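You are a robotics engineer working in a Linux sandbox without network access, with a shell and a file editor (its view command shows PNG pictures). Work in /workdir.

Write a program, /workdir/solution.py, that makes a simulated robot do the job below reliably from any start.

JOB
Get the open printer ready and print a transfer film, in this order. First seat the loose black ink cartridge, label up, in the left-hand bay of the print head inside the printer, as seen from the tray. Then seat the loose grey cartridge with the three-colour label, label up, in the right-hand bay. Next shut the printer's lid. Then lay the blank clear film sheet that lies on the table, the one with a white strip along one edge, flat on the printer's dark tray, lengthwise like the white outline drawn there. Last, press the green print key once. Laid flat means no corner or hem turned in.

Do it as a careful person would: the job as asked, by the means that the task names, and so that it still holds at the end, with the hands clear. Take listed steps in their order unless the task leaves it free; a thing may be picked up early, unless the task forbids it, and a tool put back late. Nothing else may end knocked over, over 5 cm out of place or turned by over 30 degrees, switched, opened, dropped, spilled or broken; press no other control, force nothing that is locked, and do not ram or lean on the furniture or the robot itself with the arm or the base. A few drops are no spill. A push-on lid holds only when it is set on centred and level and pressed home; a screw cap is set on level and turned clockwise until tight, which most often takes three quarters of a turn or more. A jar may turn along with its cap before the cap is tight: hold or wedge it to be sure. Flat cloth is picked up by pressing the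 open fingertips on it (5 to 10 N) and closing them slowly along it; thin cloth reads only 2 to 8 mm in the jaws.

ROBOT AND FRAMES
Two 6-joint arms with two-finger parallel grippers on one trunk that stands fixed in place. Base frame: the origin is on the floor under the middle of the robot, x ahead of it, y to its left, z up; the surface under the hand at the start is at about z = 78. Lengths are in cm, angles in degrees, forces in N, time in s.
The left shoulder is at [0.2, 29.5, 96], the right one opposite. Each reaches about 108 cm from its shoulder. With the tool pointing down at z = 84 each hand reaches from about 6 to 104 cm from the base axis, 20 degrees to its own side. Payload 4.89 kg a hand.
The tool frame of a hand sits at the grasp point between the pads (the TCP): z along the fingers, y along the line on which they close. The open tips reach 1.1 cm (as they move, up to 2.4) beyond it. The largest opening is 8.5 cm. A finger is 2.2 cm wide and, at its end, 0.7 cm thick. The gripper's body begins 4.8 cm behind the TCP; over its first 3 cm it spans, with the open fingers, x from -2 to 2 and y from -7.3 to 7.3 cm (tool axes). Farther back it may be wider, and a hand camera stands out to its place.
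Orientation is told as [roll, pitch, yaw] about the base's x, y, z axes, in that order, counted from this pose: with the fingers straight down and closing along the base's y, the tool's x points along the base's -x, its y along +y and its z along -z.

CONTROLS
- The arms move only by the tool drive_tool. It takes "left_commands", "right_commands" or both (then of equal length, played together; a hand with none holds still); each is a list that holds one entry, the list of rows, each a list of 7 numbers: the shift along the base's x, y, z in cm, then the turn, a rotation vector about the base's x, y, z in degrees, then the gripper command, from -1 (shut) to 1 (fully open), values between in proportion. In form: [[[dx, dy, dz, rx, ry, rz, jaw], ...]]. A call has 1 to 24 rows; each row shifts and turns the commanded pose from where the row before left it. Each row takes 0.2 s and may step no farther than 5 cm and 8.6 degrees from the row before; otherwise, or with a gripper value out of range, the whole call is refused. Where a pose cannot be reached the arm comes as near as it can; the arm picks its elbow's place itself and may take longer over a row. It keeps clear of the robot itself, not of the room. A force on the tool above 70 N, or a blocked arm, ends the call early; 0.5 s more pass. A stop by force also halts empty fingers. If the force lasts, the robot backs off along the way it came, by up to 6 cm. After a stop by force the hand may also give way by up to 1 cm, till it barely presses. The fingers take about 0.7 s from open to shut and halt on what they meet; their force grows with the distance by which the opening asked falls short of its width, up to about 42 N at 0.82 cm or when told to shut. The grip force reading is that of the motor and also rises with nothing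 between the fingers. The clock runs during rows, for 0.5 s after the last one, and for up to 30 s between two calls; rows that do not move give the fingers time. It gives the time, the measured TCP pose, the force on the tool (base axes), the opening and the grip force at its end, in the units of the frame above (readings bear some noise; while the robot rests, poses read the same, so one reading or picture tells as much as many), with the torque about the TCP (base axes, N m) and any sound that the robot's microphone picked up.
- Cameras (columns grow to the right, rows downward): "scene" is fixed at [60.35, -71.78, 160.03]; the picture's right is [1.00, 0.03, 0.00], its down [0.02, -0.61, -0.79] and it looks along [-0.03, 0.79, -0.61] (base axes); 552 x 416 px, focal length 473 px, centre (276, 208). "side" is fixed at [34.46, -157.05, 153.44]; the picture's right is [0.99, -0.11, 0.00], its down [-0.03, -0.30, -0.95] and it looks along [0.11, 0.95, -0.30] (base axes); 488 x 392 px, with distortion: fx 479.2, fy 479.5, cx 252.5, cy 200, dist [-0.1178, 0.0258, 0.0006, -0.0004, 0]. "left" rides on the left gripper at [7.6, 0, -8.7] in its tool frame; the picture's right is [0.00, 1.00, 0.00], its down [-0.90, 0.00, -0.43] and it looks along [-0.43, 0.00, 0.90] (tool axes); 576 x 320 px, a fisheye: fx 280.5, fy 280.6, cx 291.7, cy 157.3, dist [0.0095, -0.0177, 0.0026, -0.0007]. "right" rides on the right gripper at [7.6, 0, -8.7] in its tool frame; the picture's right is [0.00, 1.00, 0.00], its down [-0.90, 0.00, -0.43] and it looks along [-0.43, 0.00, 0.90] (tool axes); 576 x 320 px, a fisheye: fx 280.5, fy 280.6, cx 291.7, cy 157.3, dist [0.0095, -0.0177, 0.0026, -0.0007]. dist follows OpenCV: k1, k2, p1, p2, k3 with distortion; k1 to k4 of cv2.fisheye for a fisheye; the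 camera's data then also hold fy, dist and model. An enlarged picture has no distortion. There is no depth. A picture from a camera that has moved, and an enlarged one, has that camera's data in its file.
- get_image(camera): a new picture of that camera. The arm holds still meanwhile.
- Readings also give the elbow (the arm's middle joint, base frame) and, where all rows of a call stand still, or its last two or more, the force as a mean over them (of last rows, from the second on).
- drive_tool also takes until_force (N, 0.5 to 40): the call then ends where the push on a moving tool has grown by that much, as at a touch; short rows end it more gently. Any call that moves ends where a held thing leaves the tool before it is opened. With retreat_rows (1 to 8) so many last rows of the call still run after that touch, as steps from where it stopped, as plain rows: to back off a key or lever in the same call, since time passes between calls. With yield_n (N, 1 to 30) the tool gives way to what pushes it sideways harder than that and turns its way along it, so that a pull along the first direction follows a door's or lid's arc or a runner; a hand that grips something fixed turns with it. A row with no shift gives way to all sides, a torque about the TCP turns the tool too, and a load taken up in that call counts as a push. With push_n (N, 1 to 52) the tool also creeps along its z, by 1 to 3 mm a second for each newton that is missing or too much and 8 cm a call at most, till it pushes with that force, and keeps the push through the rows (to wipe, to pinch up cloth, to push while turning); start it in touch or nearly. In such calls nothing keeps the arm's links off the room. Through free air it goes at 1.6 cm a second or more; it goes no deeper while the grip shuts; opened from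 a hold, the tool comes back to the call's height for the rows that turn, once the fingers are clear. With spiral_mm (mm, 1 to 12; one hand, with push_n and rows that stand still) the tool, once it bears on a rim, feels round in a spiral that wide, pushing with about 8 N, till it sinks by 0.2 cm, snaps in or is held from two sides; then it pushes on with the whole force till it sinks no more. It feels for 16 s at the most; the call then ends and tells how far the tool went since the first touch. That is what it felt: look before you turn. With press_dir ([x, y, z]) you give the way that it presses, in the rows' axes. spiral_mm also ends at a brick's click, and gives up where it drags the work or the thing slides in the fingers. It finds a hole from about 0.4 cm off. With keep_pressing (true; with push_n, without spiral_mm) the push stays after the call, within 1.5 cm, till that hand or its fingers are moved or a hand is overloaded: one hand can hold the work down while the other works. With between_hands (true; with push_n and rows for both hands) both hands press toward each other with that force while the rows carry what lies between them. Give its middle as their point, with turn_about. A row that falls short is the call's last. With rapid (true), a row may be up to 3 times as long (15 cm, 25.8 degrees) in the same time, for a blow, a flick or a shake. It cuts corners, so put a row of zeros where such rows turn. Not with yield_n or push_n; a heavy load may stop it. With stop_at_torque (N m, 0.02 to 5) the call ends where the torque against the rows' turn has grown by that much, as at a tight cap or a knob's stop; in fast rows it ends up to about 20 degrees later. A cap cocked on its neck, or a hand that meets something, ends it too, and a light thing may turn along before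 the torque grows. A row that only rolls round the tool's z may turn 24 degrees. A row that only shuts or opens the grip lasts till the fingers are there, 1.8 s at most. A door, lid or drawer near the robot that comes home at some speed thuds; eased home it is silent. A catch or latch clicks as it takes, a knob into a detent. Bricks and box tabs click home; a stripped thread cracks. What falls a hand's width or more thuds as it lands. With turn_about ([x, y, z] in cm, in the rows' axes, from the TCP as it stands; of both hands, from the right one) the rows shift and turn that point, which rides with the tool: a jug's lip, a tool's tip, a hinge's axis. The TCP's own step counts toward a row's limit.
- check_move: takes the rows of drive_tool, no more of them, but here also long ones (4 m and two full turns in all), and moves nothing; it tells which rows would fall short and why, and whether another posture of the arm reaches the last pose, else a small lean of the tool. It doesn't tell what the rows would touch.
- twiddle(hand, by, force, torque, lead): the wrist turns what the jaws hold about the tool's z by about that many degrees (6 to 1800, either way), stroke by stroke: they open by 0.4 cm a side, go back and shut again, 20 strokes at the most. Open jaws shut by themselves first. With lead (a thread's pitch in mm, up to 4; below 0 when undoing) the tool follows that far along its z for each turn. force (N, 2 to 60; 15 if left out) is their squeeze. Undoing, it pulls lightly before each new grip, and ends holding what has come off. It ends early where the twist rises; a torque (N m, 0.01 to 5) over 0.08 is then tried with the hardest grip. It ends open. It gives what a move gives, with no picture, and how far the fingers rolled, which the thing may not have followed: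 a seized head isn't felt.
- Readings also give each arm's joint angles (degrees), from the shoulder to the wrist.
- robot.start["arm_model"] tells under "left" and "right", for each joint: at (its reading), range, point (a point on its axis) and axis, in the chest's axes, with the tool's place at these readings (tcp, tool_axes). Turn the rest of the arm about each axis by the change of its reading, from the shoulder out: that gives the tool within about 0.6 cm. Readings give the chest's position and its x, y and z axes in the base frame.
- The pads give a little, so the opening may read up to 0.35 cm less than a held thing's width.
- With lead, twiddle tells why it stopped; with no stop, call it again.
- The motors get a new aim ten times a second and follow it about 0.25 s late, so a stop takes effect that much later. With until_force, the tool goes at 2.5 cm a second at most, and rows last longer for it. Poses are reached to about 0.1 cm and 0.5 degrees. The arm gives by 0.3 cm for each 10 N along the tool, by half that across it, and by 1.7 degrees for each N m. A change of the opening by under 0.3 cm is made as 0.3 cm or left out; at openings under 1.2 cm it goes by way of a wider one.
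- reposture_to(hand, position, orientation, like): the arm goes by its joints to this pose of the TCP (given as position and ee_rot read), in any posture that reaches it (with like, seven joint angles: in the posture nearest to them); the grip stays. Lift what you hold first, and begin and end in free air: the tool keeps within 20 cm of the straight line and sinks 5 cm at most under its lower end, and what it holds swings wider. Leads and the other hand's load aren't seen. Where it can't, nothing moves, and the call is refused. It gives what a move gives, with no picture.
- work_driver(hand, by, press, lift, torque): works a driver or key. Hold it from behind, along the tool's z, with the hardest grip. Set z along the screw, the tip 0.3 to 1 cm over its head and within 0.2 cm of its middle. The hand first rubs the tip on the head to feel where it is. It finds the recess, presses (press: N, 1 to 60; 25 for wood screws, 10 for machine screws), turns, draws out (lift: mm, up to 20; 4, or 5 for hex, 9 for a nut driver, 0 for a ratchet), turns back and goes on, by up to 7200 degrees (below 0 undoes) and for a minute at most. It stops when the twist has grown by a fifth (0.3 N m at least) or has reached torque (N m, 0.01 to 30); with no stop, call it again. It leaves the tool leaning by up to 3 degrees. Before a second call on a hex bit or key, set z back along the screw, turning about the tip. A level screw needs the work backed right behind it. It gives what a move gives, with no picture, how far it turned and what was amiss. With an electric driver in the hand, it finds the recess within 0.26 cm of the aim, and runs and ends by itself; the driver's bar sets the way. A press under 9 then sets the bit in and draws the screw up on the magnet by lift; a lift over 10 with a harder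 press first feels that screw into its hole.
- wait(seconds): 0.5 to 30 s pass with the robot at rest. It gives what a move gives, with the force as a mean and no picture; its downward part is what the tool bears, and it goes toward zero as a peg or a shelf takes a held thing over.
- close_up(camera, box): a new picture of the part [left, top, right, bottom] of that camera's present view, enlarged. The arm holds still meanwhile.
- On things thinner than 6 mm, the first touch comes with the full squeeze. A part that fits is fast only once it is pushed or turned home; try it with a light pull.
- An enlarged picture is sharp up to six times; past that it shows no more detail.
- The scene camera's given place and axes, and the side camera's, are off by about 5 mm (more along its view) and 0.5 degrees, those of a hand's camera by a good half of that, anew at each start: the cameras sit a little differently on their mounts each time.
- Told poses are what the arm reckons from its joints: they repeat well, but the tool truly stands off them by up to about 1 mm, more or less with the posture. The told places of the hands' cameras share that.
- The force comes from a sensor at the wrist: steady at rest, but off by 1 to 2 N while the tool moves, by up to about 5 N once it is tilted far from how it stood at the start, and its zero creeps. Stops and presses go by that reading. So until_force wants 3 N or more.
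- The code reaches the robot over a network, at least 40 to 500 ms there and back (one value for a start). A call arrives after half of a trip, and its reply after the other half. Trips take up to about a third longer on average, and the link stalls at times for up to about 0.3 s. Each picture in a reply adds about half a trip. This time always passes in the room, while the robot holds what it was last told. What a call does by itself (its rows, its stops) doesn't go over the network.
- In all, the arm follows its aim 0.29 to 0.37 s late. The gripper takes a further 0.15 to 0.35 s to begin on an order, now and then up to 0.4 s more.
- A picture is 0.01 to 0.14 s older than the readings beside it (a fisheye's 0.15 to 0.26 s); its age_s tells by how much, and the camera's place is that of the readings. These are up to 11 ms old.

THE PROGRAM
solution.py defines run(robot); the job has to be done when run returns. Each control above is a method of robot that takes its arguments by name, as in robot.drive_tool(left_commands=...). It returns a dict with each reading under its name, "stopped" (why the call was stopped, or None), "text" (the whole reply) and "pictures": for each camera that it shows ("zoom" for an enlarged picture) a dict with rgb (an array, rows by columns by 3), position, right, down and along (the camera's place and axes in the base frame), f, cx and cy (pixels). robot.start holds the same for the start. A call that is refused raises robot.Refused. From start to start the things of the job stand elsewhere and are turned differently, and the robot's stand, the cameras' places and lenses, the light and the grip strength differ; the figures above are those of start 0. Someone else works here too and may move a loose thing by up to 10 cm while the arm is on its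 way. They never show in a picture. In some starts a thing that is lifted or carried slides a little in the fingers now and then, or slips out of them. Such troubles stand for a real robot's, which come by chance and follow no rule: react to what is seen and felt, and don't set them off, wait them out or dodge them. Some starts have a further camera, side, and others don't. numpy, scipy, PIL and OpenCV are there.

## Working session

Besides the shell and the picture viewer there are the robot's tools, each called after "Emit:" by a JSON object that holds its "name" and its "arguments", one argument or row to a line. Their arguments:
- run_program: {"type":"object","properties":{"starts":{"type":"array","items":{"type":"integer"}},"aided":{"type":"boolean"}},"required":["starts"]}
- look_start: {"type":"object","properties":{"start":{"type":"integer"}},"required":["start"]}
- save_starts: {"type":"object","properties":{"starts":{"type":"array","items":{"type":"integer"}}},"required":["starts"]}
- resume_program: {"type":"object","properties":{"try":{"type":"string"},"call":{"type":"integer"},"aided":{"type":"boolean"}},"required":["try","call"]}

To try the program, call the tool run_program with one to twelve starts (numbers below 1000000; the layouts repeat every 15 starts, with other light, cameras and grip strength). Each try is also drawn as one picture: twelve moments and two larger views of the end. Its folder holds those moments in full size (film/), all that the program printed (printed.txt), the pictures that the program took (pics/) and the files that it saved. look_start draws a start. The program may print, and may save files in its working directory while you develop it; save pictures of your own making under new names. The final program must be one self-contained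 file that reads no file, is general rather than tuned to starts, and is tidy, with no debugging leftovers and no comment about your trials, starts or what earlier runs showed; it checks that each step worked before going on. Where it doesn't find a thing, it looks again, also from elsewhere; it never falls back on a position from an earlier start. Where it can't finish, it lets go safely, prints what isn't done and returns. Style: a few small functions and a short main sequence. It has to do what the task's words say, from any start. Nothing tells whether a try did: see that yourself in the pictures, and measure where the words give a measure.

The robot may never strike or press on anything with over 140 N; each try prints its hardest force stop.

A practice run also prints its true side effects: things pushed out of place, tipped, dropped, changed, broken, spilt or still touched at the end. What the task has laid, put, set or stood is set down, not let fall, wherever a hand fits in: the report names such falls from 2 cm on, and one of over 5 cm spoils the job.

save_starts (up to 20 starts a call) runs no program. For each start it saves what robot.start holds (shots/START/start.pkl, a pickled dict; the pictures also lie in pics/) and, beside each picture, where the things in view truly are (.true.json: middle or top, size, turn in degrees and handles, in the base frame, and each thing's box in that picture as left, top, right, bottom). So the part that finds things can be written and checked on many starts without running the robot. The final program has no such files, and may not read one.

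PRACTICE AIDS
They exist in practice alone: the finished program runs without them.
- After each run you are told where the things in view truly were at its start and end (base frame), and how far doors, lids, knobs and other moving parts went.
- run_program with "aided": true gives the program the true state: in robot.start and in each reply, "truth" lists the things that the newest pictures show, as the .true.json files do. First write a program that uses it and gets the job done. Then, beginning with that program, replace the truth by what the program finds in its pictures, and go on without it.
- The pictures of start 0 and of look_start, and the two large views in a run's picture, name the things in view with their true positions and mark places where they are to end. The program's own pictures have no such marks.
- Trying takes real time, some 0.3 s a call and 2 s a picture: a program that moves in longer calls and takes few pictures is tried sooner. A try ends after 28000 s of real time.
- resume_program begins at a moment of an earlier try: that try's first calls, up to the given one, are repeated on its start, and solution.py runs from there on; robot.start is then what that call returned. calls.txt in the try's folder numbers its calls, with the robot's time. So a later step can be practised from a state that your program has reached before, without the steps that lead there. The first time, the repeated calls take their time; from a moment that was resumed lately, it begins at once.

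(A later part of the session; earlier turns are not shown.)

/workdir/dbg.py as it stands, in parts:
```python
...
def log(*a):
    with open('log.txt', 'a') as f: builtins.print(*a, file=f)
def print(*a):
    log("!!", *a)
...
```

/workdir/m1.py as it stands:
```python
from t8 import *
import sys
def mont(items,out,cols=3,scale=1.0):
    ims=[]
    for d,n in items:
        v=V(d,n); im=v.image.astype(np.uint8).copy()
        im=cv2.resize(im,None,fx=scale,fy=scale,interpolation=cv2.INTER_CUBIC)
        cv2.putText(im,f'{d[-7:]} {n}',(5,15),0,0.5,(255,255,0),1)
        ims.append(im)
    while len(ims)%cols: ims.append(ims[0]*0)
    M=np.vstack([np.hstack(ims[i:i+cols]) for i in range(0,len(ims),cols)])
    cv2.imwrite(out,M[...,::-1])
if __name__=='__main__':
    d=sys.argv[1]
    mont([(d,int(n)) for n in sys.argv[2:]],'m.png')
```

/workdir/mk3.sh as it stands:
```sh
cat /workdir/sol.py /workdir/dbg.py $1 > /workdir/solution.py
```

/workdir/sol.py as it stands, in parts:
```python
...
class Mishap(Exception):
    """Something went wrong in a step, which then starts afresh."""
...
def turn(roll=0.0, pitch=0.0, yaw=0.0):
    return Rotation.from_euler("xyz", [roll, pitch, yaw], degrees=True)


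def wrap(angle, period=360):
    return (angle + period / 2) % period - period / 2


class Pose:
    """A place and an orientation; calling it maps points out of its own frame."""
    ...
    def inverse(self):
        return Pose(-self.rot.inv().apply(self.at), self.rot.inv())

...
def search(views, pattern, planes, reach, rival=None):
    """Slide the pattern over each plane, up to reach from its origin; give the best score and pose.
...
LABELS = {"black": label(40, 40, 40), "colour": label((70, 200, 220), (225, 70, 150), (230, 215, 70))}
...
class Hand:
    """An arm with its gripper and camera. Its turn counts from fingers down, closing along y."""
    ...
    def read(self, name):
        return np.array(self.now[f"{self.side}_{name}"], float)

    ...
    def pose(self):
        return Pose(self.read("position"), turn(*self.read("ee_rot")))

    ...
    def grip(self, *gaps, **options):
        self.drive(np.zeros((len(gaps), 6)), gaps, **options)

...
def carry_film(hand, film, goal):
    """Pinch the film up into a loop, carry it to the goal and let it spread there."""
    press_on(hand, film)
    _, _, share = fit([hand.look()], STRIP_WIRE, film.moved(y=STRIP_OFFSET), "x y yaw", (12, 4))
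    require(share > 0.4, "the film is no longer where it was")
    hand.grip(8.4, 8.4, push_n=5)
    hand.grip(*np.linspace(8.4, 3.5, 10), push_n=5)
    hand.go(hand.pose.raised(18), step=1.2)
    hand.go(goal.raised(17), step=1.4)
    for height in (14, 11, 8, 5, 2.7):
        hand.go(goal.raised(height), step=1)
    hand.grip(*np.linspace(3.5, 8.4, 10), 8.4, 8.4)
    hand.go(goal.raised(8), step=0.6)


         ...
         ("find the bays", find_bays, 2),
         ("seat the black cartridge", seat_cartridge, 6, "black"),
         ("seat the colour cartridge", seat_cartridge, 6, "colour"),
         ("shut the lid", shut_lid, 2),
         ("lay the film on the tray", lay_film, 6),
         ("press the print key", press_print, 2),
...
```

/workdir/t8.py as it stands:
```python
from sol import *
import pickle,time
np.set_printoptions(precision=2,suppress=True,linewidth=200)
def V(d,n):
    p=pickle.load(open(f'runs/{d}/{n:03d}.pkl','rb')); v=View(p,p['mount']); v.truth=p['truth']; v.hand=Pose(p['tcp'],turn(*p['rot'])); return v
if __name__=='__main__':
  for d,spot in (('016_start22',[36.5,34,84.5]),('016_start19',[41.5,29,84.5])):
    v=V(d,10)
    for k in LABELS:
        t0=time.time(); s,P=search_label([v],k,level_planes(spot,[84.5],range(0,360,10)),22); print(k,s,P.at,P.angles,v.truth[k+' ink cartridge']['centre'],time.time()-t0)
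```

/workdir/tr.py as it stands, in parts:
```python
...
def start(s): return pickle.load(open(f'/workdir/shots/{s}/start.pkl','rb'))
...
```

View /workdir/m.png

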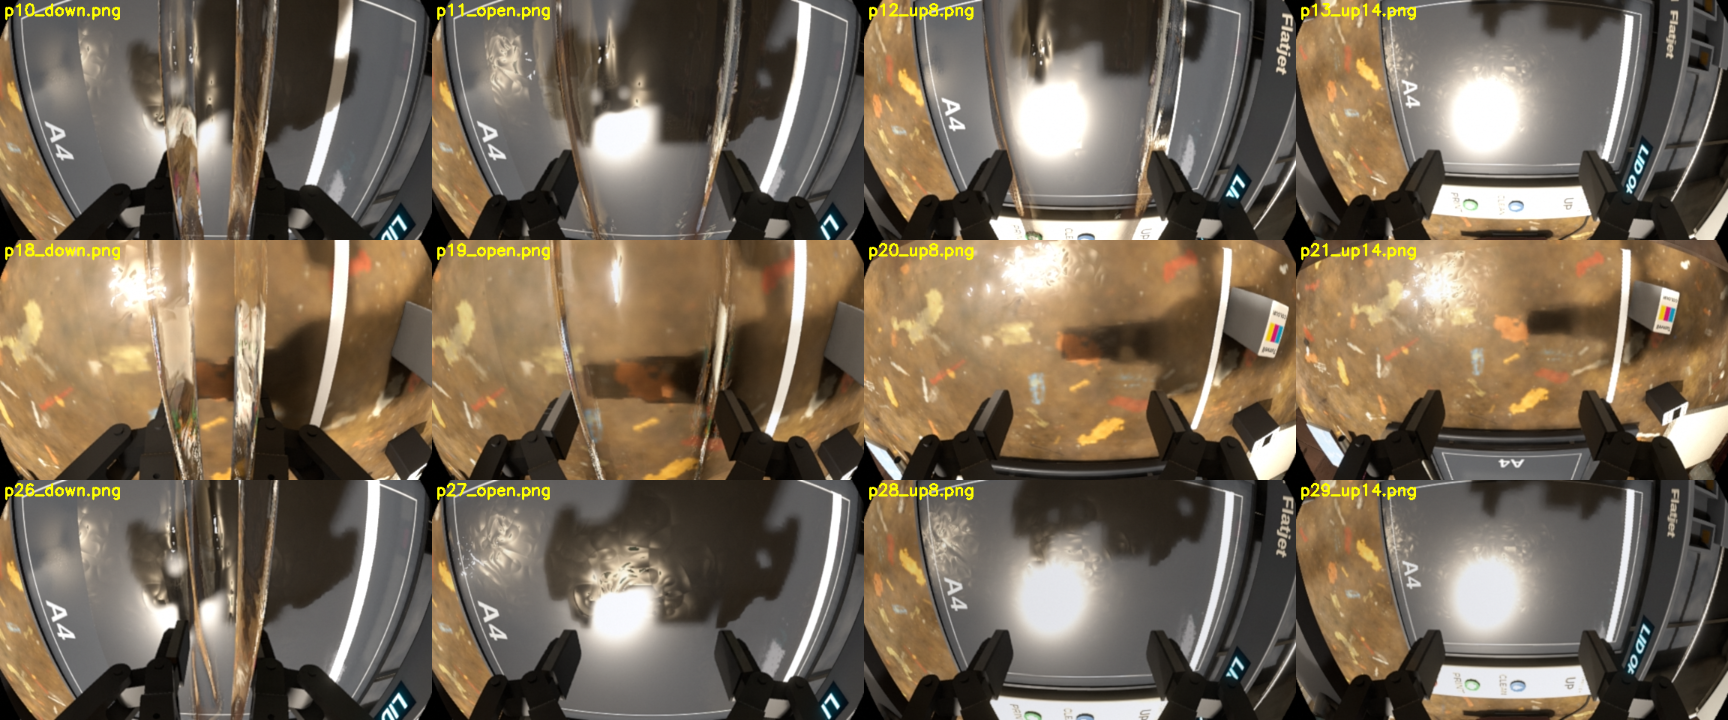

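```bash
cd /workdir && sed -i 's/    hand.go(goal.raised(8), step=0.6)/    hand.go(goal.raised(14), step=0.6)/' sol.py && cat > d5.py <<'E'

# ---- inject cartridge drops on the way to the bay
_go = Hand.go; PLAN = {}; RNG = [None]; LEGS = [0]
def _g(self, goal, step=4.0, gap=None, **o):
    f = sys._getframe(1)
    if f.f_code.co_name == 'carry_to_bay' and step == 2:
        kind, job = f.f_locals['kind'], f.f_locals['job']
        a, b = self.pose, goal
        xa, xb = (job.printer.inverse()(p.at)[0] for p in (a, b))
        want = PLAN.get(kind)
        if want is not None and xa <= want < xb:
            PLAN[kind] = None; fr = (want - xa) / (xb - xa)
            mid = lambda q: Pose(a.at + q * (b.at - a.at), turn(*(a.angles + q * wrap(b.angles - a.angles))))
            _go(self, mid(fr), step)
            self.grip(3.4); log('DROP', kind, job.printer.inverse()(self.pose.at))
            _go(self, mid(min(1, fr + 8 / np.linalg.norm(b.at - a.at))), step, gap=0)
            raise Mishap('dropped')
    return _go(self, goal, step, gap, **o)
Hand.go = _g
_run2 = run
def run(robot):
    rng = np.random.default_rng(int(robot.start['left_position'][0] * 1000))
    for kind in LABELS: PLAN[kind] = rng.uniform(XLO, XHI)
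    log('PLAN', PLAN)
    _run2(robot)
XLO, XHI = 2, 20
E
./mk3.sh d5.py; cat sm.py
```

```text
import sys,glob,re
for d in sorted(glob.glob(f'runs/{sys.argv[1]}_*')):
    L=open(d+'/log.txt').read().split('\n'); print('==',d)
    for i,l in enumerate(L):
        if l.startswith('!!'):
            if 'printed' not in l:
                print('   ',L[i-1][:230]); print('   ',l[:130])
                nxt=[x for x in L[i:] if 'PIC' in x][:1]; print('      then',[x[:200] for x in nxt])
        if 'spiral' in l or 'insert/grip' in l: print('   ',l[:300])
    def mn(pat,key):
        v=[float(re.search(key,l).group(1)) for l in L if re.search(pat,l)]; return min(v) if v else None
    print('    min: printer',mn('search find_printer',r' (-?\d\.\d\d) \['),mn('fit find_printer',r'share (\S+)'),'bay',mn('fit find_bays',r'share (\S+)'),'survey',mn('search.*find_cartridge/search_label',r' (-?\d\.\d\d) \['),
      'stand',mn('search.*find_standing',r' (-?\d\.\d\d) \['),mn('fit.*find_standing',r'share (\S+)'),'close',mn('search.*grasp',r' (-?\d\.\d\d) \['),'held',mn('fit.*in_hand',r'share (\S+)'),'seated',mn('search.*is_seated',r' (-?\d\.\d\d) \['),
      'strip',mn('^  strip',r' (-?\d\.\d\d) \['),mn('fit.*find_film',r'share (\S+)'),mn('fit.*carry_film',r'share (\S+)'),'slides',sum('slide_film/toward' in l for l in L))
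```

Emit:
{"name": "run_program", "arguments": {
  "starts": [0,1,2,3,4,5],
  "aided": true
}}

```text
start 0: the program ran to its end; ended at 1119 s after 481 calls; force stops 0; side effects: none; picture: runs/024_start0/film.png
truly, at the start (base frame, cm): black ink cartridge middle [42.1, 19.0, 80.9], turned -81.0 degrees; black cartridge bay top [84.8, 13.0, 84.0], turned -90.0 degrees; colour ink cartridge middle [29.2, 29.9, 80.9], turned -144.0 degrees; colour cartridge bay top [84.8, 6.0, 84.0], turned -90.0 degrees; printer lid middle [96.0, -1.0, 101.8], turned to 105.0 degrees (shut 0.0, open 105.0); blank film middle [30.0, -1.0, 78.0], its own corners [[40.5, -15.9, 78.0], [19.5, -15.9, 78.0], [19.5, 13.8, 78.0], [40.5, 13.8, 78.0]], 100% lying open; printer tray top [63.5, -1.0, 81.5], turned -90.0 degrees; print key middle [57.0, -18.3, 83.1], slid to -0.0 (shut 0.0, open 0.2)
truly, at the end (base frame, cm): black ink cartridge middle [84.7, 13.1, 86.9], turned -90.0 degrees; colour ink cartridge middle [84.7, 6.1, 86.9], turned -90.0 degrees; colour cartridge bay top [84.8, 6.0, 84.0], turned -90.0 degrees; printer lid middle [85.4, -1.0, 92.4], turned to -0.0 degrees (shut 0.0, open 105.0); blank film middle [63.7, -0.9, 81.6], its own corners [[48.8, -11.4, 81.5], [48.9, 9.6, 81.5], [78.6, 9.5, 81.5], [78.5, -11.5, 81.5]], 100% lying open; printer tray top [63.6, -1.0, 81.5], turned -90.0 degrees; print key middle [57.0, -18.3, 83.1], slid to -0.0 (shut 0.0, open 0.2); printer tray middle [63.6, -1.0, 81.1], slid to 0.07 (shut 0.0, open 34.8); power key middle [50.0, -18.3, 83.1], slid to -0.0 (shut 0.0, open 0.2); clean key middle [64.0, -18.3, 83.1], slid to -0.0 (shut 0.0, open 0.2); plant spray bottle trigger middle [71.4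, 27.0, 96.0], turned to -0.0 degrees (shut 0.0, open 20.0); print head middle [86.8, 9.5, 84.7], slid to 0.0 (shut 0.0, open 21.0); plant spray bottle middle [74.5, 27.0, 89.2], turned 0.0 degrees; dryer switch middle [60.5, -35.5, 83.6], turned to -11.0 degrees (shut -11.0, open 11.0); craft dryer middle [61.5, -35.5, 80.6], turned -90.0 degrees
truly, parts that move: printer lid turns from 0 (shut) to 105 (open) degrees: 105 at the start, -0 to 105 on the way, -0 at the end; print key slides from 0 (shut) to 2 (open) mm: -0 at the start, -0 to 1.4 on the way, -0 at the end; plant spray bottle trigger turns from 0 (shut) to 20 (open) degrees: -0 at the start, -0 to -0 on the way, -0 at the end; printer tray slides from 0 (shut) to 348 (open) mm: 0 at the start, 0 to 279.4 on the way, 0.7 at the end; clean key slides from 0 (shut) to 2 (open) mm: -0 at the start, -0 to -0 on the way, -0 at the end; power key slides from 0 (shut) to 2 (open) mm: -0 at the start, -0 to -0 on the way, -0 at the end; print head slides from 0 (shut) to 210 (open) mm: 0 at the start, 0 to 199.6 on the way, 0 at the end; dryer switch turns from -11 (shut) to 11 (open) degrees: -11 at the start, -11 to -11 on the way, -11 at the end

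start 1: the program ran to its end; ended at 735 s after 331 calls; force stops 0; side effects: none; picture: runs/024_start1/film.png
truly, at the start (base frame, cm): black ink cartridge middle [39.4, 27.3, 80.9], turned -1.0 degrees; black cartridge bay top [84.8, 13.0, 84.0], turned -90.0 degrees; colour ink cartridge middle [30.7, 26.3, 80.9], turned -120.0 degrees; colour cartridge bay top [84.8, 6.0, 84.0], turned -90.0 degrees; printer lid middle [96.0, -1.0, 101.8], turned to 105.0 degrees (shut 0.0, open 105.0); blank film middle [30.0, -1.0, 78.0], its own corners [[40.5, -15.9, 78.0], [19.5, -15.9, 78.0], [19.5, 13.8, 78.0], [40.5, 13.8, 78.0]], 100% lying open; printer tray top [63.5, -1.0, 81.5], turned -90.0 degrees; print key middle [57.0, -18.3, 83.1], slid to -0.0 (shut 0.0, open 0.2); plant spray bottle trigger middle [71.4, 27.0, 96.0], turned to -0.0 degrees (shut 0.0, open 20.0); power key middle [50.0, -18.3, 83.1], slid to -0.0 (shut 0.0, open 0.2); clean key middle [64.0, -18.3, 83.1], slid to -0.0 (shut 0.0, open 0.2)
truly, at the end (base frame, cm): black ink cartridge middle [84.7, 13.0, 86.9], turned -90.0 degrees; colour ink cartridge middle [84.7, 6.0, 86.9], turned -90.0 degrees; colour cartridge bay top [84.8, 5.9, 84.0], turned -90.0 degrees; printer lid middle [85.4, -1.0, 92.4], turned to -0.0 degrees (shut 0.0, open 105.0); blank film middle [63.6, -0.9, 81.5], its own corners [[48.9, -11.5, 81.5], [48.7, 9.5, 81.5], [78.4, 9.8, 81.5], [78.6, -11.2, 81.5]], 100% lying open; printer tray top [63.6, -1.0, 81.5], turned -90.0 degrees; print key middle [57.0, -18.3, 83.1], slid to -0.0 (shut 0.0, open 0.2); printer tray middle [63.6, -1.0, 81.1], slid to 0.08 (shut 0.0, open 34.8); power key middle [50.0, -18.3, 83.1], slid to -0.0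 (shut 0.0, open 0.2); clean key middle [64.0, -18.3, 83.1], slid to -0.0 (shut 0.0, open 0.2); plant spray bottle trigger middle [71.4, 27.0, 96.0], turned to -0.0 degrees (shut 0.0, open 20.0); print head middle [86.8, 9.4, 84.7], slid to 0.04 (shut 0.0, open 21.0); plant spray bottle middle [74.5, 27.0, 89.2], turned 0.0 degrees; dryer switch middle [60.5, -35.5, 83.6], turned to -11.0 degrees (shut -11.0, open 11.0); craft dryer middle [61.5, -35.5, 80.6], turned -90.0 degrees
truly, parts that move: printer lid turns from 0 (shut) to 105 (open) degrees: 105 at the start, -0 to 105 on the way, -0 at the end; print key slides from 0 (shut) to 2 (open) mm: -0 at the start, -0 to 1.3 on the way, -0 at the end; plant spray bottle trigger turns from 0 (shut) to 20 (open) degrees: -0 at the start, -0 to -0 on the way, -0 at the end; power key slides from 0 (shut) to 2 (open) mm: -0 at the start, -0 to -0 on the way, -0 at the end; clean key slides from 0 (shut) to 2 (open) mm: -0 at the start, -0 to -0 on the way, -0 at the end; printer tray slides from 0 (shut) to 348 (open) mm: 0 at the start, 0 to 276.8 on the way, 0.8 at the end; print head slides from 0 (shut) to 210 (open) mm: 0 at the start, 0 to 195.2 on the way, 0.4 at the end; dryer switch turns from -11 (shut) to 11 (open) degrees: -11 at the start, -11 to -11 on the way, -11 at the end

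start 2: the program ran to its end; ended at 954 s after 412 calls; force stops 0; side effects: none; picture: runs/024_start2/film.png
truly, at the start (base frame, cm): black ink cartridge middle [40.1, 35.0, 80.9], turned -22.0 degrees; black cartridge bay top [84.8, 13.0, 84.0], turned -90.0 degrees; colour ink cartridge middle [36.1, 16.7, 80.9], turned -33.0 degrees; colour cartridge bay top [84.8, 6.0, 84.0], turned -90.0 degrees; printer lid middle [96.0, -1.0, 101.8], turned to 105.0 degrees (shut 0.0, open 105.0); blank film middle [30.0, -1.0, 78.0], its own corners [[40.5, -15.9, 78.0], [19.5, -15.9, 78.0], [19.5, 13.8, 78.0], [40.5, 13.8, 78.0]], 100% lying open; printer tray top [63.5, -1.0, 81.5], turned -90.0 degrees; print key middle [57.0, -18.3, 83.1], slid to -0.0 (shut 0.0, open 0.2); power key middle [50.0, -18.3, 83.1], slid to -0.0 (shut 0.0, open 0.2)
truly, at the end (base frame, cm): black ink cartridge middle [84.8, 12.9, 86.9], turned -90.0 degrees; black cartridge bay top [84.8, 12.9, 84.0], turned -90.0 degrees; colour ink cartridge middle [84.8, 6.0, 86.9], turned -90.0 degrees; colour cartridge bay top [84.8, 5.9, 84.0], turned -90.0 degrees; printer lid middle [85.4, -1.0, 92.4], turned to -0.0 degrees (shut 0.0, open 105.0); blank film middle [63.6, -1.0, 81.5], its own corners [[48.6, -11.3, 81.5], [48.8, 9.6, 81.5], [78.5, 9.4, 81.5], [78.3, -11.6, 81.5]], 100% lying open; printer tray top [63.6, -1.0, 81.5], turned -90.0 degrees; print key middle [57.0, -18.3, 83.1], slid to -0.0 (shut 0.0, open 0.2); printer tray middle [63.6, -1.0, 81.1], slid to 0.07 (shut 0.0, open 34.8); power key middle [50.0, -18.3, 83.1], slid to -0.0 (shut 0.0, open 0.2); clean key middle [64.0, -18.3, 83.1], slid to -0.0 (shut 0.0, open 0.2); plant spray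 bottle trigger middle [71.4, 27.0, 96.0], turned to -0.0 degrees (shut 0.0, open 20.0); print head middle [86.8, 9.4, 84.7], slid to 0.04 (shut 0.0, open 21.0); plant spray bottle middle [74.5, 27.0, 89.2], turned 0.0 degrees; dryer switch middle [60.5, -35.5, 83.6], turned to -11.0 degrees (shut -11.0, open 11.0); craft dryer middle [61.5, -35.5, 80.6], turned -90.0 degrees
truly, parts that move: printer lid turns from 0 (shut) to 105 (open) degrees: 105 at the start, -0 to 105 on the way, -0 at the end; print key slides from 0 (shut) to 2 (open) mm: -0 at the start, -0 to 1.4 on the way, -0 at the end; power key slides from 0 (shut) to 2 (open) mm: -0 at the start, -0 to -0 on the way, -0 at the end; plant spray bottle trigger turns from 0 (shut) to 20 (open) degrees: -0 at the start, -0 to -0 on the way, -0 at the end; printer tray slides from 0 (shut) to 348 (open) mm: 0 at the start, 0 to 276.4 on the way, 0.7 at the end; clean key slides from 0 (shut) to 2 (open) mm: -0 at the start, -0 to -0 on the way, -0 at the end; print head slides from 0 (shut) to 210 (open) mm: 0 at the start, 0 to 184.7 on the way, 0.4 at the end; dryer switch turns from -11 (shut) to 11 (open) degrees: -11 at the start, -11 to -11 on the way, -11 at the end

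start 3: the program ran to its end; ended at 465 s after 199 calls; force stops 0; side effects: none; picture: runs/024_start3/film.png
truly, at the start (base frame, cm): black ink cartridge middle [39.3, 17.4, 80.9], turned 171.0 degrees; black cartridge bay top [84.8, 13.0, 84.0], turned -90.0 degrees; colour ink cartridge middle [33.0, 37.3, 80.9], turned -112.0 degrees; colour cartridge bay top [84.8, 6.0, 84.0], turned -90.0 degrees; printer lid middle [96.0, -1.0, 101.8], turned to 105.0 degrees (shut 0.0, open 105.0); blank film middle [30.0, -1.0, 78.0], its own corners [[40.5, -15.8, 78.0], [19.5, -15.8, 78.0], [19.5, 13.8, 78.0], [40.5, 13.8, 78.0]], 100% lying open; printer tray top [63.5, -1.0, 81.5], turned -90.0 degrees; print key middle [57.0, -18.2, 83.1], slid to -0.0 (shut 0.0, open 0.2)
truly, at the end (base frame, cm): black ink cartridge middle [84.2, 14.3, 87.7], turned 69.0 degrees; black cartridge bay top [84.8, 12.9, 84.0], turned -90.0 degrees; colour ink cartridge middle [33.0, 37.3, 80.9], turned -112.0 degrees; colour cartridge bay top [84.8, 5.9, 84.0], turned -90.0 degrees; printer lid middle [96.0, -1.0, 101.8], turned to 105.0 degrees (shut 0.0, open 105.0); blank film middle [30.0, -1.0, 78.0], its own corners [[40.5, -15.8, 78.0], [19.5, -15.8, 78.0], [19.5, 13.8, 78.0], [40.5, 13.8, 78.0]], 100% lying open; printer tray top [63.5, -1.0, 81.5], turned -90.0 degrees; print key middle [57.0, -18.2, 83.1], slid to -0.0 (shut 0.0, open 0.2); printer tray middle [63.5, -1.0, 81.1], slid to 0.0 (shut 0.0, open 34.8); plant spray bottle trigger middle [71.4, 27.0, 96.0], turned to -0.0 degrees (shut 0.0, open 20.0); power key middle [50.0, -18.2, 83.1], slid to -0.0 (shut 0.0, open 0.2); clean key middle [64.0, -18.2, 83.1], slid to -0.0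 (shut 0.0, open 0.2); plant spray bottle middle [74.5, 27.0, 89.2], turned 0.0 degrees; print head middle [86.8, 9.4, 84.7], slid to 0.12 (shut 0.0, open 21.0); round brush middle [74.3, 35.8, 88.9], turned -17.0 degrees; flat brush middle [73.0, 40.8, 89.0], turned -158.0 degrees
truly, parts that move: printer lid turns from 0 (shut) to 105 (open) degrees: 105 at the start, 105 to 105 on the way, 105 at the end; print key slides from 0 (shut) to 2 (open) mm: -0 at the start, -0 to -0 on the way, -0 at the end; plant spray bottle trigger turns from 0 (shut) to 20 (open) degrees: -0 at the start, -0 to -0 on the way, -0 at the end; printer tray slides from 0 (shut) to 348 (open) mm: 0 at the start, 0 to 0 on the way, 0 at the end; clean key slides from 0 (shut) to 2 (open) mm: -0 at the start, -0 to -0 on the way, -0 at the end; power key slides from 0 (shut) to 2 (open) mm: -0 at the start, -0 to -0 on the way, -0 at the end; print head slides from 0 (shut) to 210 (open) mm: 0 at the start, 0 to 1.2 on the way, 1.2 at the end; dryer switch turns from -11 (shut) to 11 (open) degrees: -11 at the start, -11 to -11 on the way, -11 at the end

start 4: the program ran to its end; ended at 1194 s after 503 calls; force stops 0; side effects: none; picture: runs/024_start4/film.png
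truly, at the start (base frame, cm): black ink cartridge middle [49.0, 25.0, 80.9], turned -90.0 degrees; black cartridge bay top [89.8, 13.0, 84.0], turned -90.0 degrees; colour ink cartridge middle [47.3, 43.7, 80.9], turned 173.0 degrees; colour cartridge bay top [89.8, 6.0, 84.0], turned -90.0 degrees; printer lid middle [101.0, -1.0, 101.8], turned to 105.0 degrees (shut 0.0, open 105.0); blank film middle [35.0, -1.0, 78.0], its own corners [[45.5, -15.8, 78.0], [24.5, -15.8, 78.0], [24.5, 13.8, 78.0], [45.5, 13.8, 78.0]], 100% lying open; printer tray top [68.5, -1.0, 81.5], turned -90.0 degrees; print key middle [62.0, -18.2, 83.1], slid to -0.0 (shut 0.0, open 0.2); power key middle [55.0, -18.2, 83.1], slid to -0.0 (shut 0.0, open 0.2)
truly, at the end (base frame, cm): black ink cartridge middle [89.7, 13.1, 86.9], turned -90.0 degrees; colour ink cartridge middle [89.7, 6.1, 86.9], turned -90.0 degrees; printer lid middle [90.4, -1.0, 92.4], turned to -0.0 degrees (shut 0.0, open 105.0); blank film middle [68.9, -0.8, 81.5], its own corners [[54.1, -11.4, 81.5], [54.0, 9.6, 81.5], [83.7, 9.7, 81.5], [83.8, -11.3, 81.5]], 100% lying open; printer tray top [68.6, -1.0, 81.5], turned -90.0 degrees; print key middle [62.0, -18.2, 83.1], slid to -0.0 (shut 0.0, open 0.2); printer tray middle [68.6, -1.0, 81.1], slid to 0.08 (shut 0.0, open 34.8); power key middle [55.0, -18.2, 83.1], slid to -0.0 (shut 0.0, open 0.2); clean key middle [69.0, -18.2, 83.1], slid to -0.0 (shut 0.0, open 0.2); plant spray bottle trigger middle [76.4, 27.0, 96.0], turned to -0.0 degrees (shut 0.0, open 20.0); print head middle [91.8, 9.5, 84.7], slid to 0.04 (shut 0.0, open 21.0); plant spray bottle middle [79.5, 27.0, 89.2], turned 0.0 degrees; dryer switch middle [65.5, -35.5, 83.6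], turned to -11.0 degrees (shut -11.0, open 11.0); craft dryer middle [66.5, -35.5, 80.6], turned -90.0 degrees
truly, parts that move: printer lid turns from 0 (shut) to 105 (open) degrees: 105 at the start, -0 to 105 on the way, -0 at the end; print key slides from 0 (shut) to 2 (open) mm: -0 at the start, -0 to 1.3 on the way, -0 at the end; power key slides from 0 (shut) to 2 (open) mm: -0 at the start, -0 to -0 on the way, -0 at the end; plant spray bottle trigger turns from 0 (shut) to 20 (open) degrees: -0 at the start, -0 to -0 on the way, -0 at the end; printer tray slides from 0 (shut) to 348 (open) mm: 0 at the start, 0 to 282.5 on the way, 0.8 at the end; clean key slides from 0 (shut) to 2 (open) mm: -0 at the start, -0 to -0 on the way, -0 at the end; print head slides from 0 (shut) to 210 (open) mm: 0 at the start, 0 to 201.4 on the way, 0.4 at the end; dryer switch turns from -11 (shut) to 11 (open) degrees: -11 at the start, -11 to -11 on the way, -11 at the end

start 5: the program ran to its end; ended at 788 s after 345 calls; force stops 0; side effects: none; picture: runs/024_start5/film.png
truly, at the start (base frame, cm): black ink cartridge middle [45.5, 27.0, 80.9], turned 20.0 degrees; black cartridge bay top [89.8, 18.0, 84.0], turned -90.0 degrees; colour ink cartridge middle [31.8, 19.5, 80.9], turned -94.0 degrees; colour cartridge bay top [89.8, 11.0, 84.0], turned -90.0 degrees; printer lid middle [101.0, 4.0, 101.8], turned to 105.0 degrees (shut 0.0, open 105.0); blank film middle [35.0, 4.0, 78.0], its own corners [[45.5, -10.9, 78.0], [24.5, -10.8, 78.0], [24.5, 18.9, 78.0], [45.5, 18.8, 78.0]], 100% lying open; printer tray top [68.5, 4.0, 81.5], turned -90.0 degrees; print key middle [62.0, -13.3, 83.1], slid to -0.0 (shut 0.0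, open 0.2)
truly, at the end (base frame, cm): black ink cartridge middle [89.8, 17.9, 86.9], turned -90.0 degrees; black cartridge bay top [89.8, 17.9, 84.0], turned -90.0 degrees; colour ink cartridge middle [89.8, 11.0, 86.9], turned -90.0 degrees; colour cartridge bay top [89.8, 10.9, 84.0], turned -90.0 degrees; printer lid middle [90.4, 4.0, 92.4], turned to -0.0 degrees (shut 0.0, open 105.0); blank film middle [68.6, 4.1, 81.5], its own corners [[53.9, -6.6, 81.5], [53.6, 14.4, 81.5], [83.3, 14.8, 81.5], [83.6, -6.2, 81.5]], 100% lying open; printer tray top [68.6, 4.0, 81.5], turned -90.0 degrees; print key middle [62.0, -13.3, 83.1], slid to -0.0 (shut 0.0, open 0.2); printer tray middle [68.6, 4.0, 81.1], slid to 0.05 (shut 0.0, open 34.8); power key middle [55.0, -13.3, 83.1], slid to -0.0 (shut 0.0, open 0.2); clean key middle [69.0, -13.3, 83.1], slid to -0.0 (shut 0.0, open 0.2); plant spray bottle trigger middle [76.4, 32.0, 96.0], turned to -0.0 degrees (shut 0.0, open 20.0); plant spray bottle middle [79.5, 32.0, 89.2], turned 0.0 degrees; print head middle [91.8, 14.4, 84.7], slid to 0.04 (shut 0.0, open 21.0); dryer switch middle [65.5, -30.5, 83.6], turned to -11.0 degrees (shut -11.0, open 11.0); craft dryer middle [66.5, -30.5, 80.6], turned -90.0 degrees
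truly, parts that move: printer lid turns from 0 (shut) to 105 (open) degrees: 105 at the start, -0 to 105 on the way, -0 at the end; print key slides from 0 (shut) to 2 (open) mm: -0 at the start, -0 to 1.4 on the way, -0 at the end; printer tray slides from 0 (shut) to 348 (open) mm: 0 at the start, 0 to 277.9 on the way, 0.5 at the end; plant spray bottle trigger turns from 0 (shut) to 20 (open) degrees: -0 at the start, -0 to -0 on the way, -0 at the end; clean key slides from 0 (shut) to 2 (open) mm: -0 at the start, -0 to -0 on the way, -0 at the end; power key slides from 0 (shut) to 2 (open) mm: -0 at the start, -0 to -0 on the way, -0 at the end; print head slides from 0 (shut) to 210 (open) mm: 0 at the start, 0 to 182.4 on the way, 0.4 at the end; dryer switch turns from -11 (shut) to 11 (open) degrees: -11 at the start, -11 to -11 on the way, -11 at the end
```

```bash
cd /workdir && for d in runs/024_*; do echo == $d; grep -A40 "^DROP" $d/log.txt | grep "^DROP\|PIC" | awk '/DROP/{print; n=0; next} n++==0{print substr($0,1,190)}'; grep -B1 "^!!" $d/log.txt | grep -v "^--" | grep -v "carry_to_bay/go" | cut -c1-210; done
```

```text
== runs/024_start0
DROP black [16.81 13.19 16.94]
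  PIC 22 seat_cartridge/find_cartridge/look_round ('black ', [83.1, 8.9, 87.2], -90.0, 90) ('colour', [29.2, 29.9, 80.9], -144.0, 0) ('blank ', [30.0, -1.0, 78.0], None, None)
DROP colour [10.84  5.04  9.84]
  PIC 74 seat_cartridge/find_cartridge/look_round ('black ', [84.7, 12.9, 86.9], -90.0, 0) ('colour', [67.9, 4.2, 83.8], -95.0, 90) ('blank ', [30.0, -1.0, 78.0], None, None)
!! seat_cartridge: dropped
seat_cartridge/stand_up/go/toward t 323.3 [55.72, 3.61, 90.01] [-0.4, 14.3, 89.7] F [-0.1, 0.3, 0.3] w 1.32 j7 110.5 stopped in row 10 (left hand): the held thing left the tool; the commanded pose is now the me
!! seat_cartridge: the hand was stopped: stopped in row 10 (left hand): the held thing left the tool; the commanded pose is now the measured one
!! seat_cartridge: the hand was stopped: stopped in row 18 (left hand): the held thing left the tool; the commanded pose is now the measured one
!! seat_cartridge: dropped
seat_cartridge/stand_up/go/toward t 836.1 [55.64, 3.68, 90.47] [-0.2, -18.1, 90.3] F [-0.8, 0.5, 0.2] w 0.0 j7 122.8 stopped in row 18 (left hand): the held thing left the tool; the commanded pose is now the me
!! seat_cartridge: the hand was stopped: stopped in row 18 (left hand): the held thing left the tool; the commanded pose is now the measured one
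  fit await_print/tray_is_out [63.75 -1.07 81.57] [0.  0.  0.1] share 0.90 
!! The film is printed.
== runs/024_start1
DROP black [ 5.63 10.26 10.28]
  PIC 20 seat_cartridge/find_cartridge/look_round ('black ', [67.7, 8.9, 84.4], -91.0, 0) ('colour', [30.7, 26.3, 80.9], -120.0, 0) ('blank ', [30.0, -1.0, 78.0], None, None)
DROP colour [3.07 5.01 9.62]
  PIC 53 seat_cartridge/find_cartridge/look_round ('black ', [84.7, 13.1, 86.9], -90.0, 0) ('colour', [66.5, 4.0, 84.4], -90.0, 0) ('blank ', [30.0, -1.0, 78.0], None, None)
!! seat_cartridge: dropped
!! seat_cartridge: the hand was stopped: stopped in row 4 (left hand): the held thing left the tool; the commanded pose is now the measured one
!! seat_cartridge: dropped
  fit await_print/tray_is_out [63.72 -1.05 81.58] [ 0.    0.   -0.03] share 0.90 
!! The film is printed.
== runs/024_start2
DROP black [ 3.23  9.54 10.08]
  PIC 20 seat_cartridge/find_cartridge/look_round ('black ', [66.9, 8.4, 84.4], -90.0, 0) ('colour', [36.1, 16.7, 80.9], -33.0, 0) ('blank ', [30.0, -1.0, 78.0], None, None)
DROP colour [ 6.53  5.09 10.05]
  PIC 44 seat_cartridge/find_cartridge/look_round ('black ', [84.8, 13.1, 86.9], -90.0, 0) ('colour', [69.7, -1.8, 82.8], -178.0, 90) ('blank ', [30.0, -1.0, 78.0], None, None)
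!! seat_cartridge: dropped
!! seat_cartridge: dropped
  fit await_print/tray_is_out [63.59 -1.1  81.27] [0.   0.   0.05] share 0.86 
!! The film is printed.
== runs/024_start3
DROP black [16.84 13.09 17.14]
  PIC 23 seat_cartridge/find_cartridge/look_round ('black ', [84.2, 14.3, 87.7], 69.0, 90) ('colour', [33.0, 37.3, 80.9], -112.0, 0) ('blank ', [30.0, -1.0, 78.0], None, None)
!! seat_cartridge: dropped
seat_cartridge/fetch/take/touch/toward t 199.4 [84.15, 14.76, 93.86] [2.1, -0.4, 0.2] F [-0.4, -0.5, 3.8] w 8.59 j7 10.7 stopped in row 3 (left hand): the force on the tool changed by as much as was asked; the 
!! seat_cartridge: the fingers met something on their way down
seat_cartridge/fetch/take/touch/toward t 264.9 [84.23, 14.51, 94.01] [0.9, 0.0, 0.2] F [-1.8, -0.5, 4.0] w 8.59 j7 10.5 stopped in row 3 (left hand): the force on the tool changed by as much as was asked; the c
!! seat_cartridge: the fingers met something on their way down
seat_cartridge/fetch/take/touch/toward t 330.4 [84.15, 14.49, 93.93] [1.4, -0.1, 0.1] F [-1.6, -0.5, 4.3] w 8.59 j7 10.6 stopped in row 3 (left hand): the force on the tool changed by as much as was asked; the 
!! seat_cartridge: the fingers met something on their way down
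seat_cartridge/fetch/take/touch/toward t 394.9 [84.2, 14.41, 93.98] [1.0, 0.1, 0.1] F [-1.6, -0.8, 4.7] w 8.59 j7 10.5 stopped in row 3 (left hand): the force on the tool changed by as much as was asked; the co
!! seat_cartridge: the fingers met something on their way down
seat_cartridge/fetch/take/touch/toward t 460.1 [84.05, 14.52, 93.94] [1.4, 0.0, 0.2] F [-1.1, 0.2, 5.4] w 8.59 j7 10.7 stopped in row 3 (left hand): the force on the tool changed by as much as was asked; the co
!! seat_cartridge: the fingers met something on their way down
back_off/toward t 465.2 [55.38, 4.0, 103.43] [-0.1, 0.0, 0.1] F [0.5, 0.0, 0.9] w 8.47 j7 25.3 
!! Not done: seat the black cartridge, seat the colour cartridge, shut the lid, lay the film on the tray, press the print key, see the print through
== runs/024_start4
DROP colour [12.56  5.54 17.09]
  PIC 91 seat_cartridge/find_cartridge/look_round ('black ', [89.7, 13.0, 86.9], -90.0, 0) ('colour', [80.0, 4.7, 84.4], -75.0, 0) ('blank ', [35.0, -1.0, 78.0], None, None)
!! seat_cartridge: the hand was stopped: stopped in row 8 (left hand): the held thing left the tool; the commanded pose is now the measured one
!! seat_cartridge: the hand was stopped: stopped in row 8 (left hand): the held thing left the tool; the commanded pose is now the measured one
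!! seat_cartridge: the hand was stopped: stopped in row 21 (left hand): the held thing left the tool; the commanded pose is now the measured one
seat_cartridge/stand_up/transfer/go/toward t 721.1 [60.56, 7.51, 87.78] [0.4, -0.1, -100.4] F [-0.1, 0.3, -0.6] w 1.92 j7 -80.1 stopped in row 9 (left hand): the held thing left the tool; the commanded pose is 
!! seat_cartridge: the hand was stopped: stopped in row 9 (left hand): the held thing left the tool; the commanded pose is now the measured one
!! seat_cartridge: dropped
  fit await_print/tray_is_out [68.79 -1.15 81.64] [0.   0.   0.05] share 0.86 
!! The film is printed.
== runs/024_start5
DROP black [ 5.75 10.31  9.49]
  PIC 20 seat_cartridge/find_cartridge/look_round ('black ', [68.4, 14.5, 83.8], -93.0, 90) ('colour', [31.8, 19.5, 80.9], -94.0, 1) ('blank ', [35.0, 4.0, 78.0], None, None)
DROP colour [8.78 5.11 9.41]
  PIC 52 seat_cartridge/find_cartridge/look_round ('black ', [89.8, 18.1, 86.9], -90.0, 0) ('colour', [77.4, 9.0, 84.4], -90.0, 0) ('blank ', [35.0, 4.0, 78.0], None, None)
!! seat_cartridge: dropped
!! seat_cartridge: dropped
  fit await_print/tray_is_out [68.41  3.94 81.67] [ 0.    0.   -0.04] share 0.86 
!! The film is printed.
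```

```bash
cd /workdir && python3 - <<'E'
import glob,re
import numpy as np
tot=0
for d in sorted(glob.glob('runs/0*_start*')):
    try: L=open(d+'/log.txt').read().split('\n')
    except: continue
    T=None
    for l in L:
        m=re.search(r'fit find_printer \[\s*(\S+)\s+(\S+)',l)
        if m: T=np.array([float(m[1]),float(m[2]),81.5])
        if 'held thing left' in l and not l.startswith(('!!','RESULT')) and T is not None:
            m=re.search(r'^(\S+) t (\S+) (\[.*?\])',l)
            if m: print(d[5:],m[1][-40:],m[2],np.round(np.array(eval(m[3]))-T,1))
        if 'is not in the hand' in l: print(d[5:],l)
E
```

```text
018_start21 seat_cartridge/go/toward 80.9 [-30.5  21.6  10. ]
018_start25 seat_cartridge/go/toward 186.6 [ 8.6  7.1 10.6]
018_start26 seat_cartridge/go/toward 85.2 [7.6 6.9 9.7]
020_start22 stand_up/go/toward 110.7 [-2.7  0.3  8.7]
020_start22 stand_up/go/toward 160.0 [-5.6  1.8  8.6]
020_start22 go/toward 191.3 [-33.3  20.2   9.9]
020_start22 stand_up/go/toward 386.7 [-19.7  15.7   6.7]
020_start30 go/toward 186.7 [-8.   6.8 13.5]
020_start30 stand_up/go/toward 847.1 [-8.   4.7  8.6]
020_start30 go/toward 892.5 [ 4.6  6.1 11.1]
020_start31 stand_up/go/toward 916.5 [7.3 4.2 6.1]
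020_start31 stand_up/go/toward 982.8 [-8.1  3.1  6.7]
021_start32 seat_cartridge/carry_to_bay/go/toward 131.9 [-1.7  7.8 10.1]
021_start32 seat_cartridge/carry_to_bay/go/toward 213.3 [10.8 12.3 10.2]
021_start33 seat_cartridge/carry_to_bay/go/toward 129.8 [-9.9  5.  10.8]
021_start34 lay_film/carry_film/go/toward 377.5 [-18.4  -0.1  16.7]
021_start34 lay_film/carry_film/go/toward 442.2 [-24.7  -0.3  10.3]
021_start36 seat_cartridge/carry_to_bay/go/toward 122.2 [11.3 11.9 10.8]
022_start34 carry_film/go/toward 457.5 [-1.1 -0.1 19.7]
024_start0 seat_cartridge/stand_up/go/toward 323.3 [-8.   4.7  8.5]
024_start0 seat_cartridge/carry_to_bay/go/toward 640.9 [-9.9  5.   9.7]
024_start0 seat_cartridge/stand_up/go/toward 836.1 [-8.   4.8  9. ]
024_start1 seat_cartridge/carry_to_bay/go/toward 226.2 [11.  12.   9.9]
024_start2 lay_film/carry_film/grip 765.2 [-33.5   0.   -1.8]
024_start4 seat_cartridge/carry_to_bay/go/toward 127.8 [3.1 9.6 9.8]
024_start4 seat_cartridge/carry_to_bay/go/toward 332.8 [-3.4  7.4 10. ]
024_start4 seat_cartridge/carry_to_bay/go/toward 642.0 [-10.6   4.8   9.9]
024_start4 at_cartridge/stand_up/transfer/go/toward 721.1 [-8.1  8.7  6.3]
```

```bash
cd /workdir && python3 m1.py 024_start3 23 24 25 26 27 28; python3 - <<'E'
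import cv2,numpy as np,glob
m=cv2.imread('/workdir/m.png')
fs=sorted(glob.glob('/workdir/runs/024_start3/film/*.png')); print(fs)
E
```

```text
['/workdir/runs/024_start3/film/00_0s.png', '/workdir/runs/024_start3/film/01_19s.png', '/workdir/runs/024_start3/film/02_38s.png', '/workdir/runs/024_start3/film/03_48s.png', '/workdir/runs/024_start3/film/04_99s.png', '/workdir/runs/024_start3/film/05_120s.png', '/workdir/runs/024_start3/film/06_142s.png', '/workdir/runs/024_start3/film/07_208s.png', '/workdir/runs/024_start3/film/08_277s.png', '/workdir/runs/024_start3/film/09_328s.png', '/workdir/runs/024_start3/film/10_398s.png', '/workdir/runs/024_start3/film/11_465s.png']
```

View /workdir/m.png

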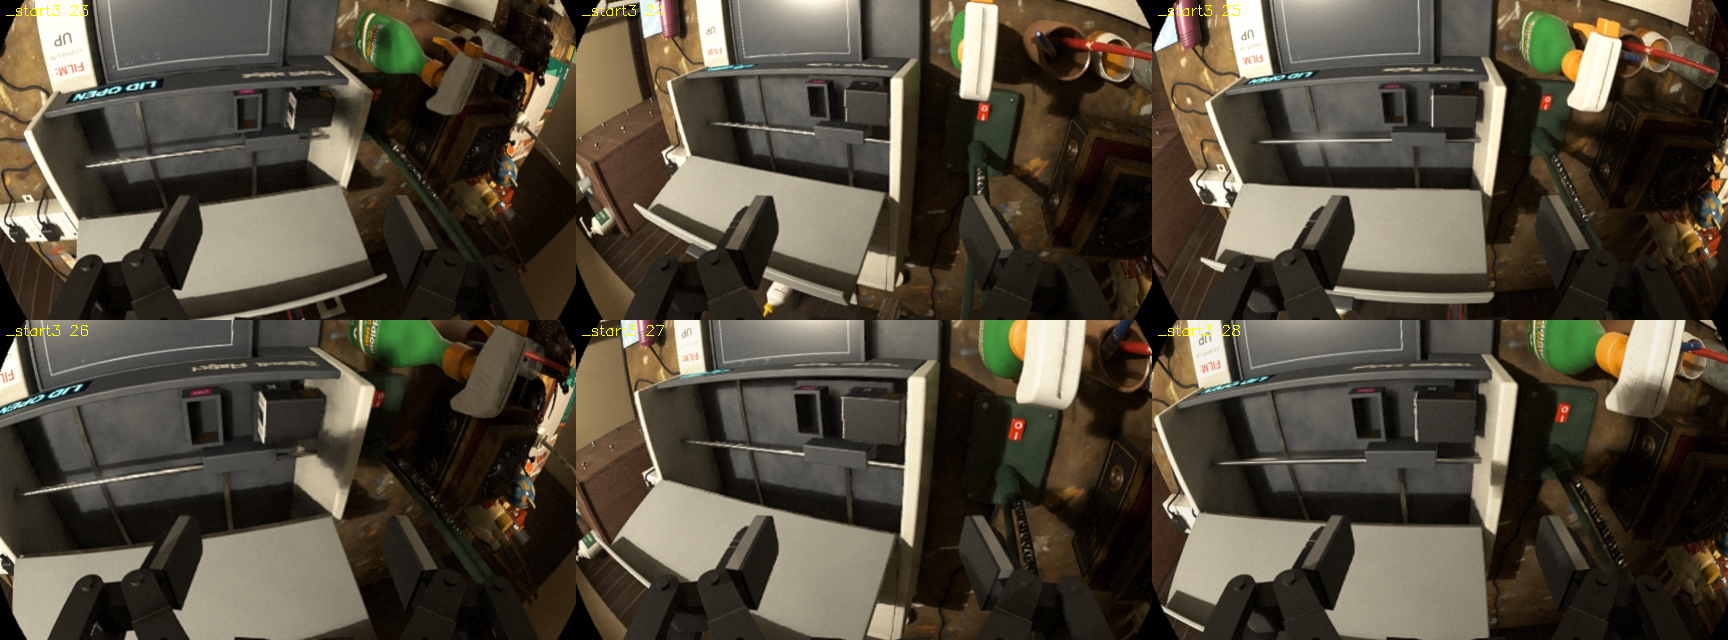

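```bash
cd /workdir && sed -i 's/seat_cartridge, 6, /seat_cartridge, 10, /; s/lay_film, 6)/lay_film, 10)/' sol.py && grep -A6 "carry_film/grip t 76" runs/024_start2/log.txt | cut -c1-200 | head -20; cat > d5.py <<'E'

# ---- inject cartridge drops on the way to the bay
_go = Hand.go; PLAN = {}
def _g(self, goal, step=4.0, gap=None, **o):
    f = sys._getframe(1)
    if f.f_code.co_name == 'carry_to_bay' and step == 2:
        kind, job = f.f_locals['kind'], f.f_locals['job']
        a, b = self.pose, goal
        # progress: x, plus height gained at x = 11
        def prog(p):
            x, _, z = job.printer.inverse()(p.at); return x + (np.clip(z - 10, 0, 7) if x > 10 else 0)
        xa, xb = prog(a), prog(b)
        for want in PLAN[kind]:
            if xa <= want < xb:
                PLAN[kind].remove(want); fr = (want - xa) / (xb - xa)
                mid = lambda q: Pose(a.at + q * (b.at - a.at), turn(*(a.angles + q * wrap(b.angles - a.angles))))
                _go(self, mid(fr), step)
                self.grip(3.4); log('DROP', kind, job.printer.inverse()(self.pose.at))
                _go(self, mid(min(1, fr + 8 / np.linalg.norm(b.at - a.at))), step, gap=0)
                raise Mishap('dropped')
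    return _go(self, goal, step, gap, **o)
Hand.go = _g
_run2 = run
def run(robot):
    rng = np.random.default_rng(int(robot.start['left_position'][0] * 1000))
    for kind in LABELS: PLAN[kind] = sorted(rng.uniform(XLO, XHI, 3))
    log('PLAN', PLAN)
    _run2(robot)
XLO, XHI = 8, 22
STEPS = STEPS[:4]
E
./mk3.sh d5.py; cat > sd5.sh <<'E'
for d in runs/$1_*; do echo == $d; awk '/^DROP/{print; n=0; next} /^!!/{ if ($0 !~ /dropped/) {print "    " substr(prev,1,150); print "    " substr($0,1,110)}; n=0; next} /PIC/{ if (n++==0) {sub(/.*look_round/,""); sub(/\(.blank.*/,""); print "      " $0} } {prev=$0}' $d/log.txt; done
E
```

```text
lay_film/carry_film/grip t 762.3 [30.09, -1.12, 79.18] [0.1, 0.1, 0.1] F [-1.0, 0.0, 4.6] w 8.48 j7 45.1 
lay_film/carry_film/grip t 765.2 [30.11, -1.09, 79.73] [0.1, -0.2, 0.0] F [-0.2, 0.0, 8.1] w 6.89 j7 45.2 stopped in row 4 (left hand): the held thing left the tool; the commanded pose is now the meas
lay_film/carry_film/go/toward t 769.5 [30.07, -1.07, 97.3] [-0.1, -0.3, 0.1] F [0.2, -0.3, -0.5] w 3.56 j7 45.2 
lay_film/carry_film/go/toward t 775.2 [63.64, -1.05, 98.25] [0.3, 0.1, -90.1] F [-0.5, -0.5, -0.6] w 3.51 j7 -64.0 
lay_film/carry_film/go/toward t 776.8 [63.6, -1.14, 95.36] [-0.4, 0.0, -90.0] F [-0.1, -0.5, -0.4] w 3.51 j7 -64.0 
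lay_film/carry_film/go/toward t 778.6 [63.53, -1.1, 92.23] [0.2, 0.2, -90.0] F [0.4, -0.1, -0.3] w 3.51 j7 -63.8 
lay_film/carry_film/go/toward t 780.2 [63.62, -1.04, 89.28] [0.0, -0.1, -89.6] F [0.0, -0.2, -0.6] w 3.51 j7 -63.7 
lay_film/carry_film/go/toward t 782.1 [63.57, -1.14, 86.24] [0.0, -0.1, -90.1] F [-0.4, -0.2, -0.4] w 3.51 j7 -64.1 
```

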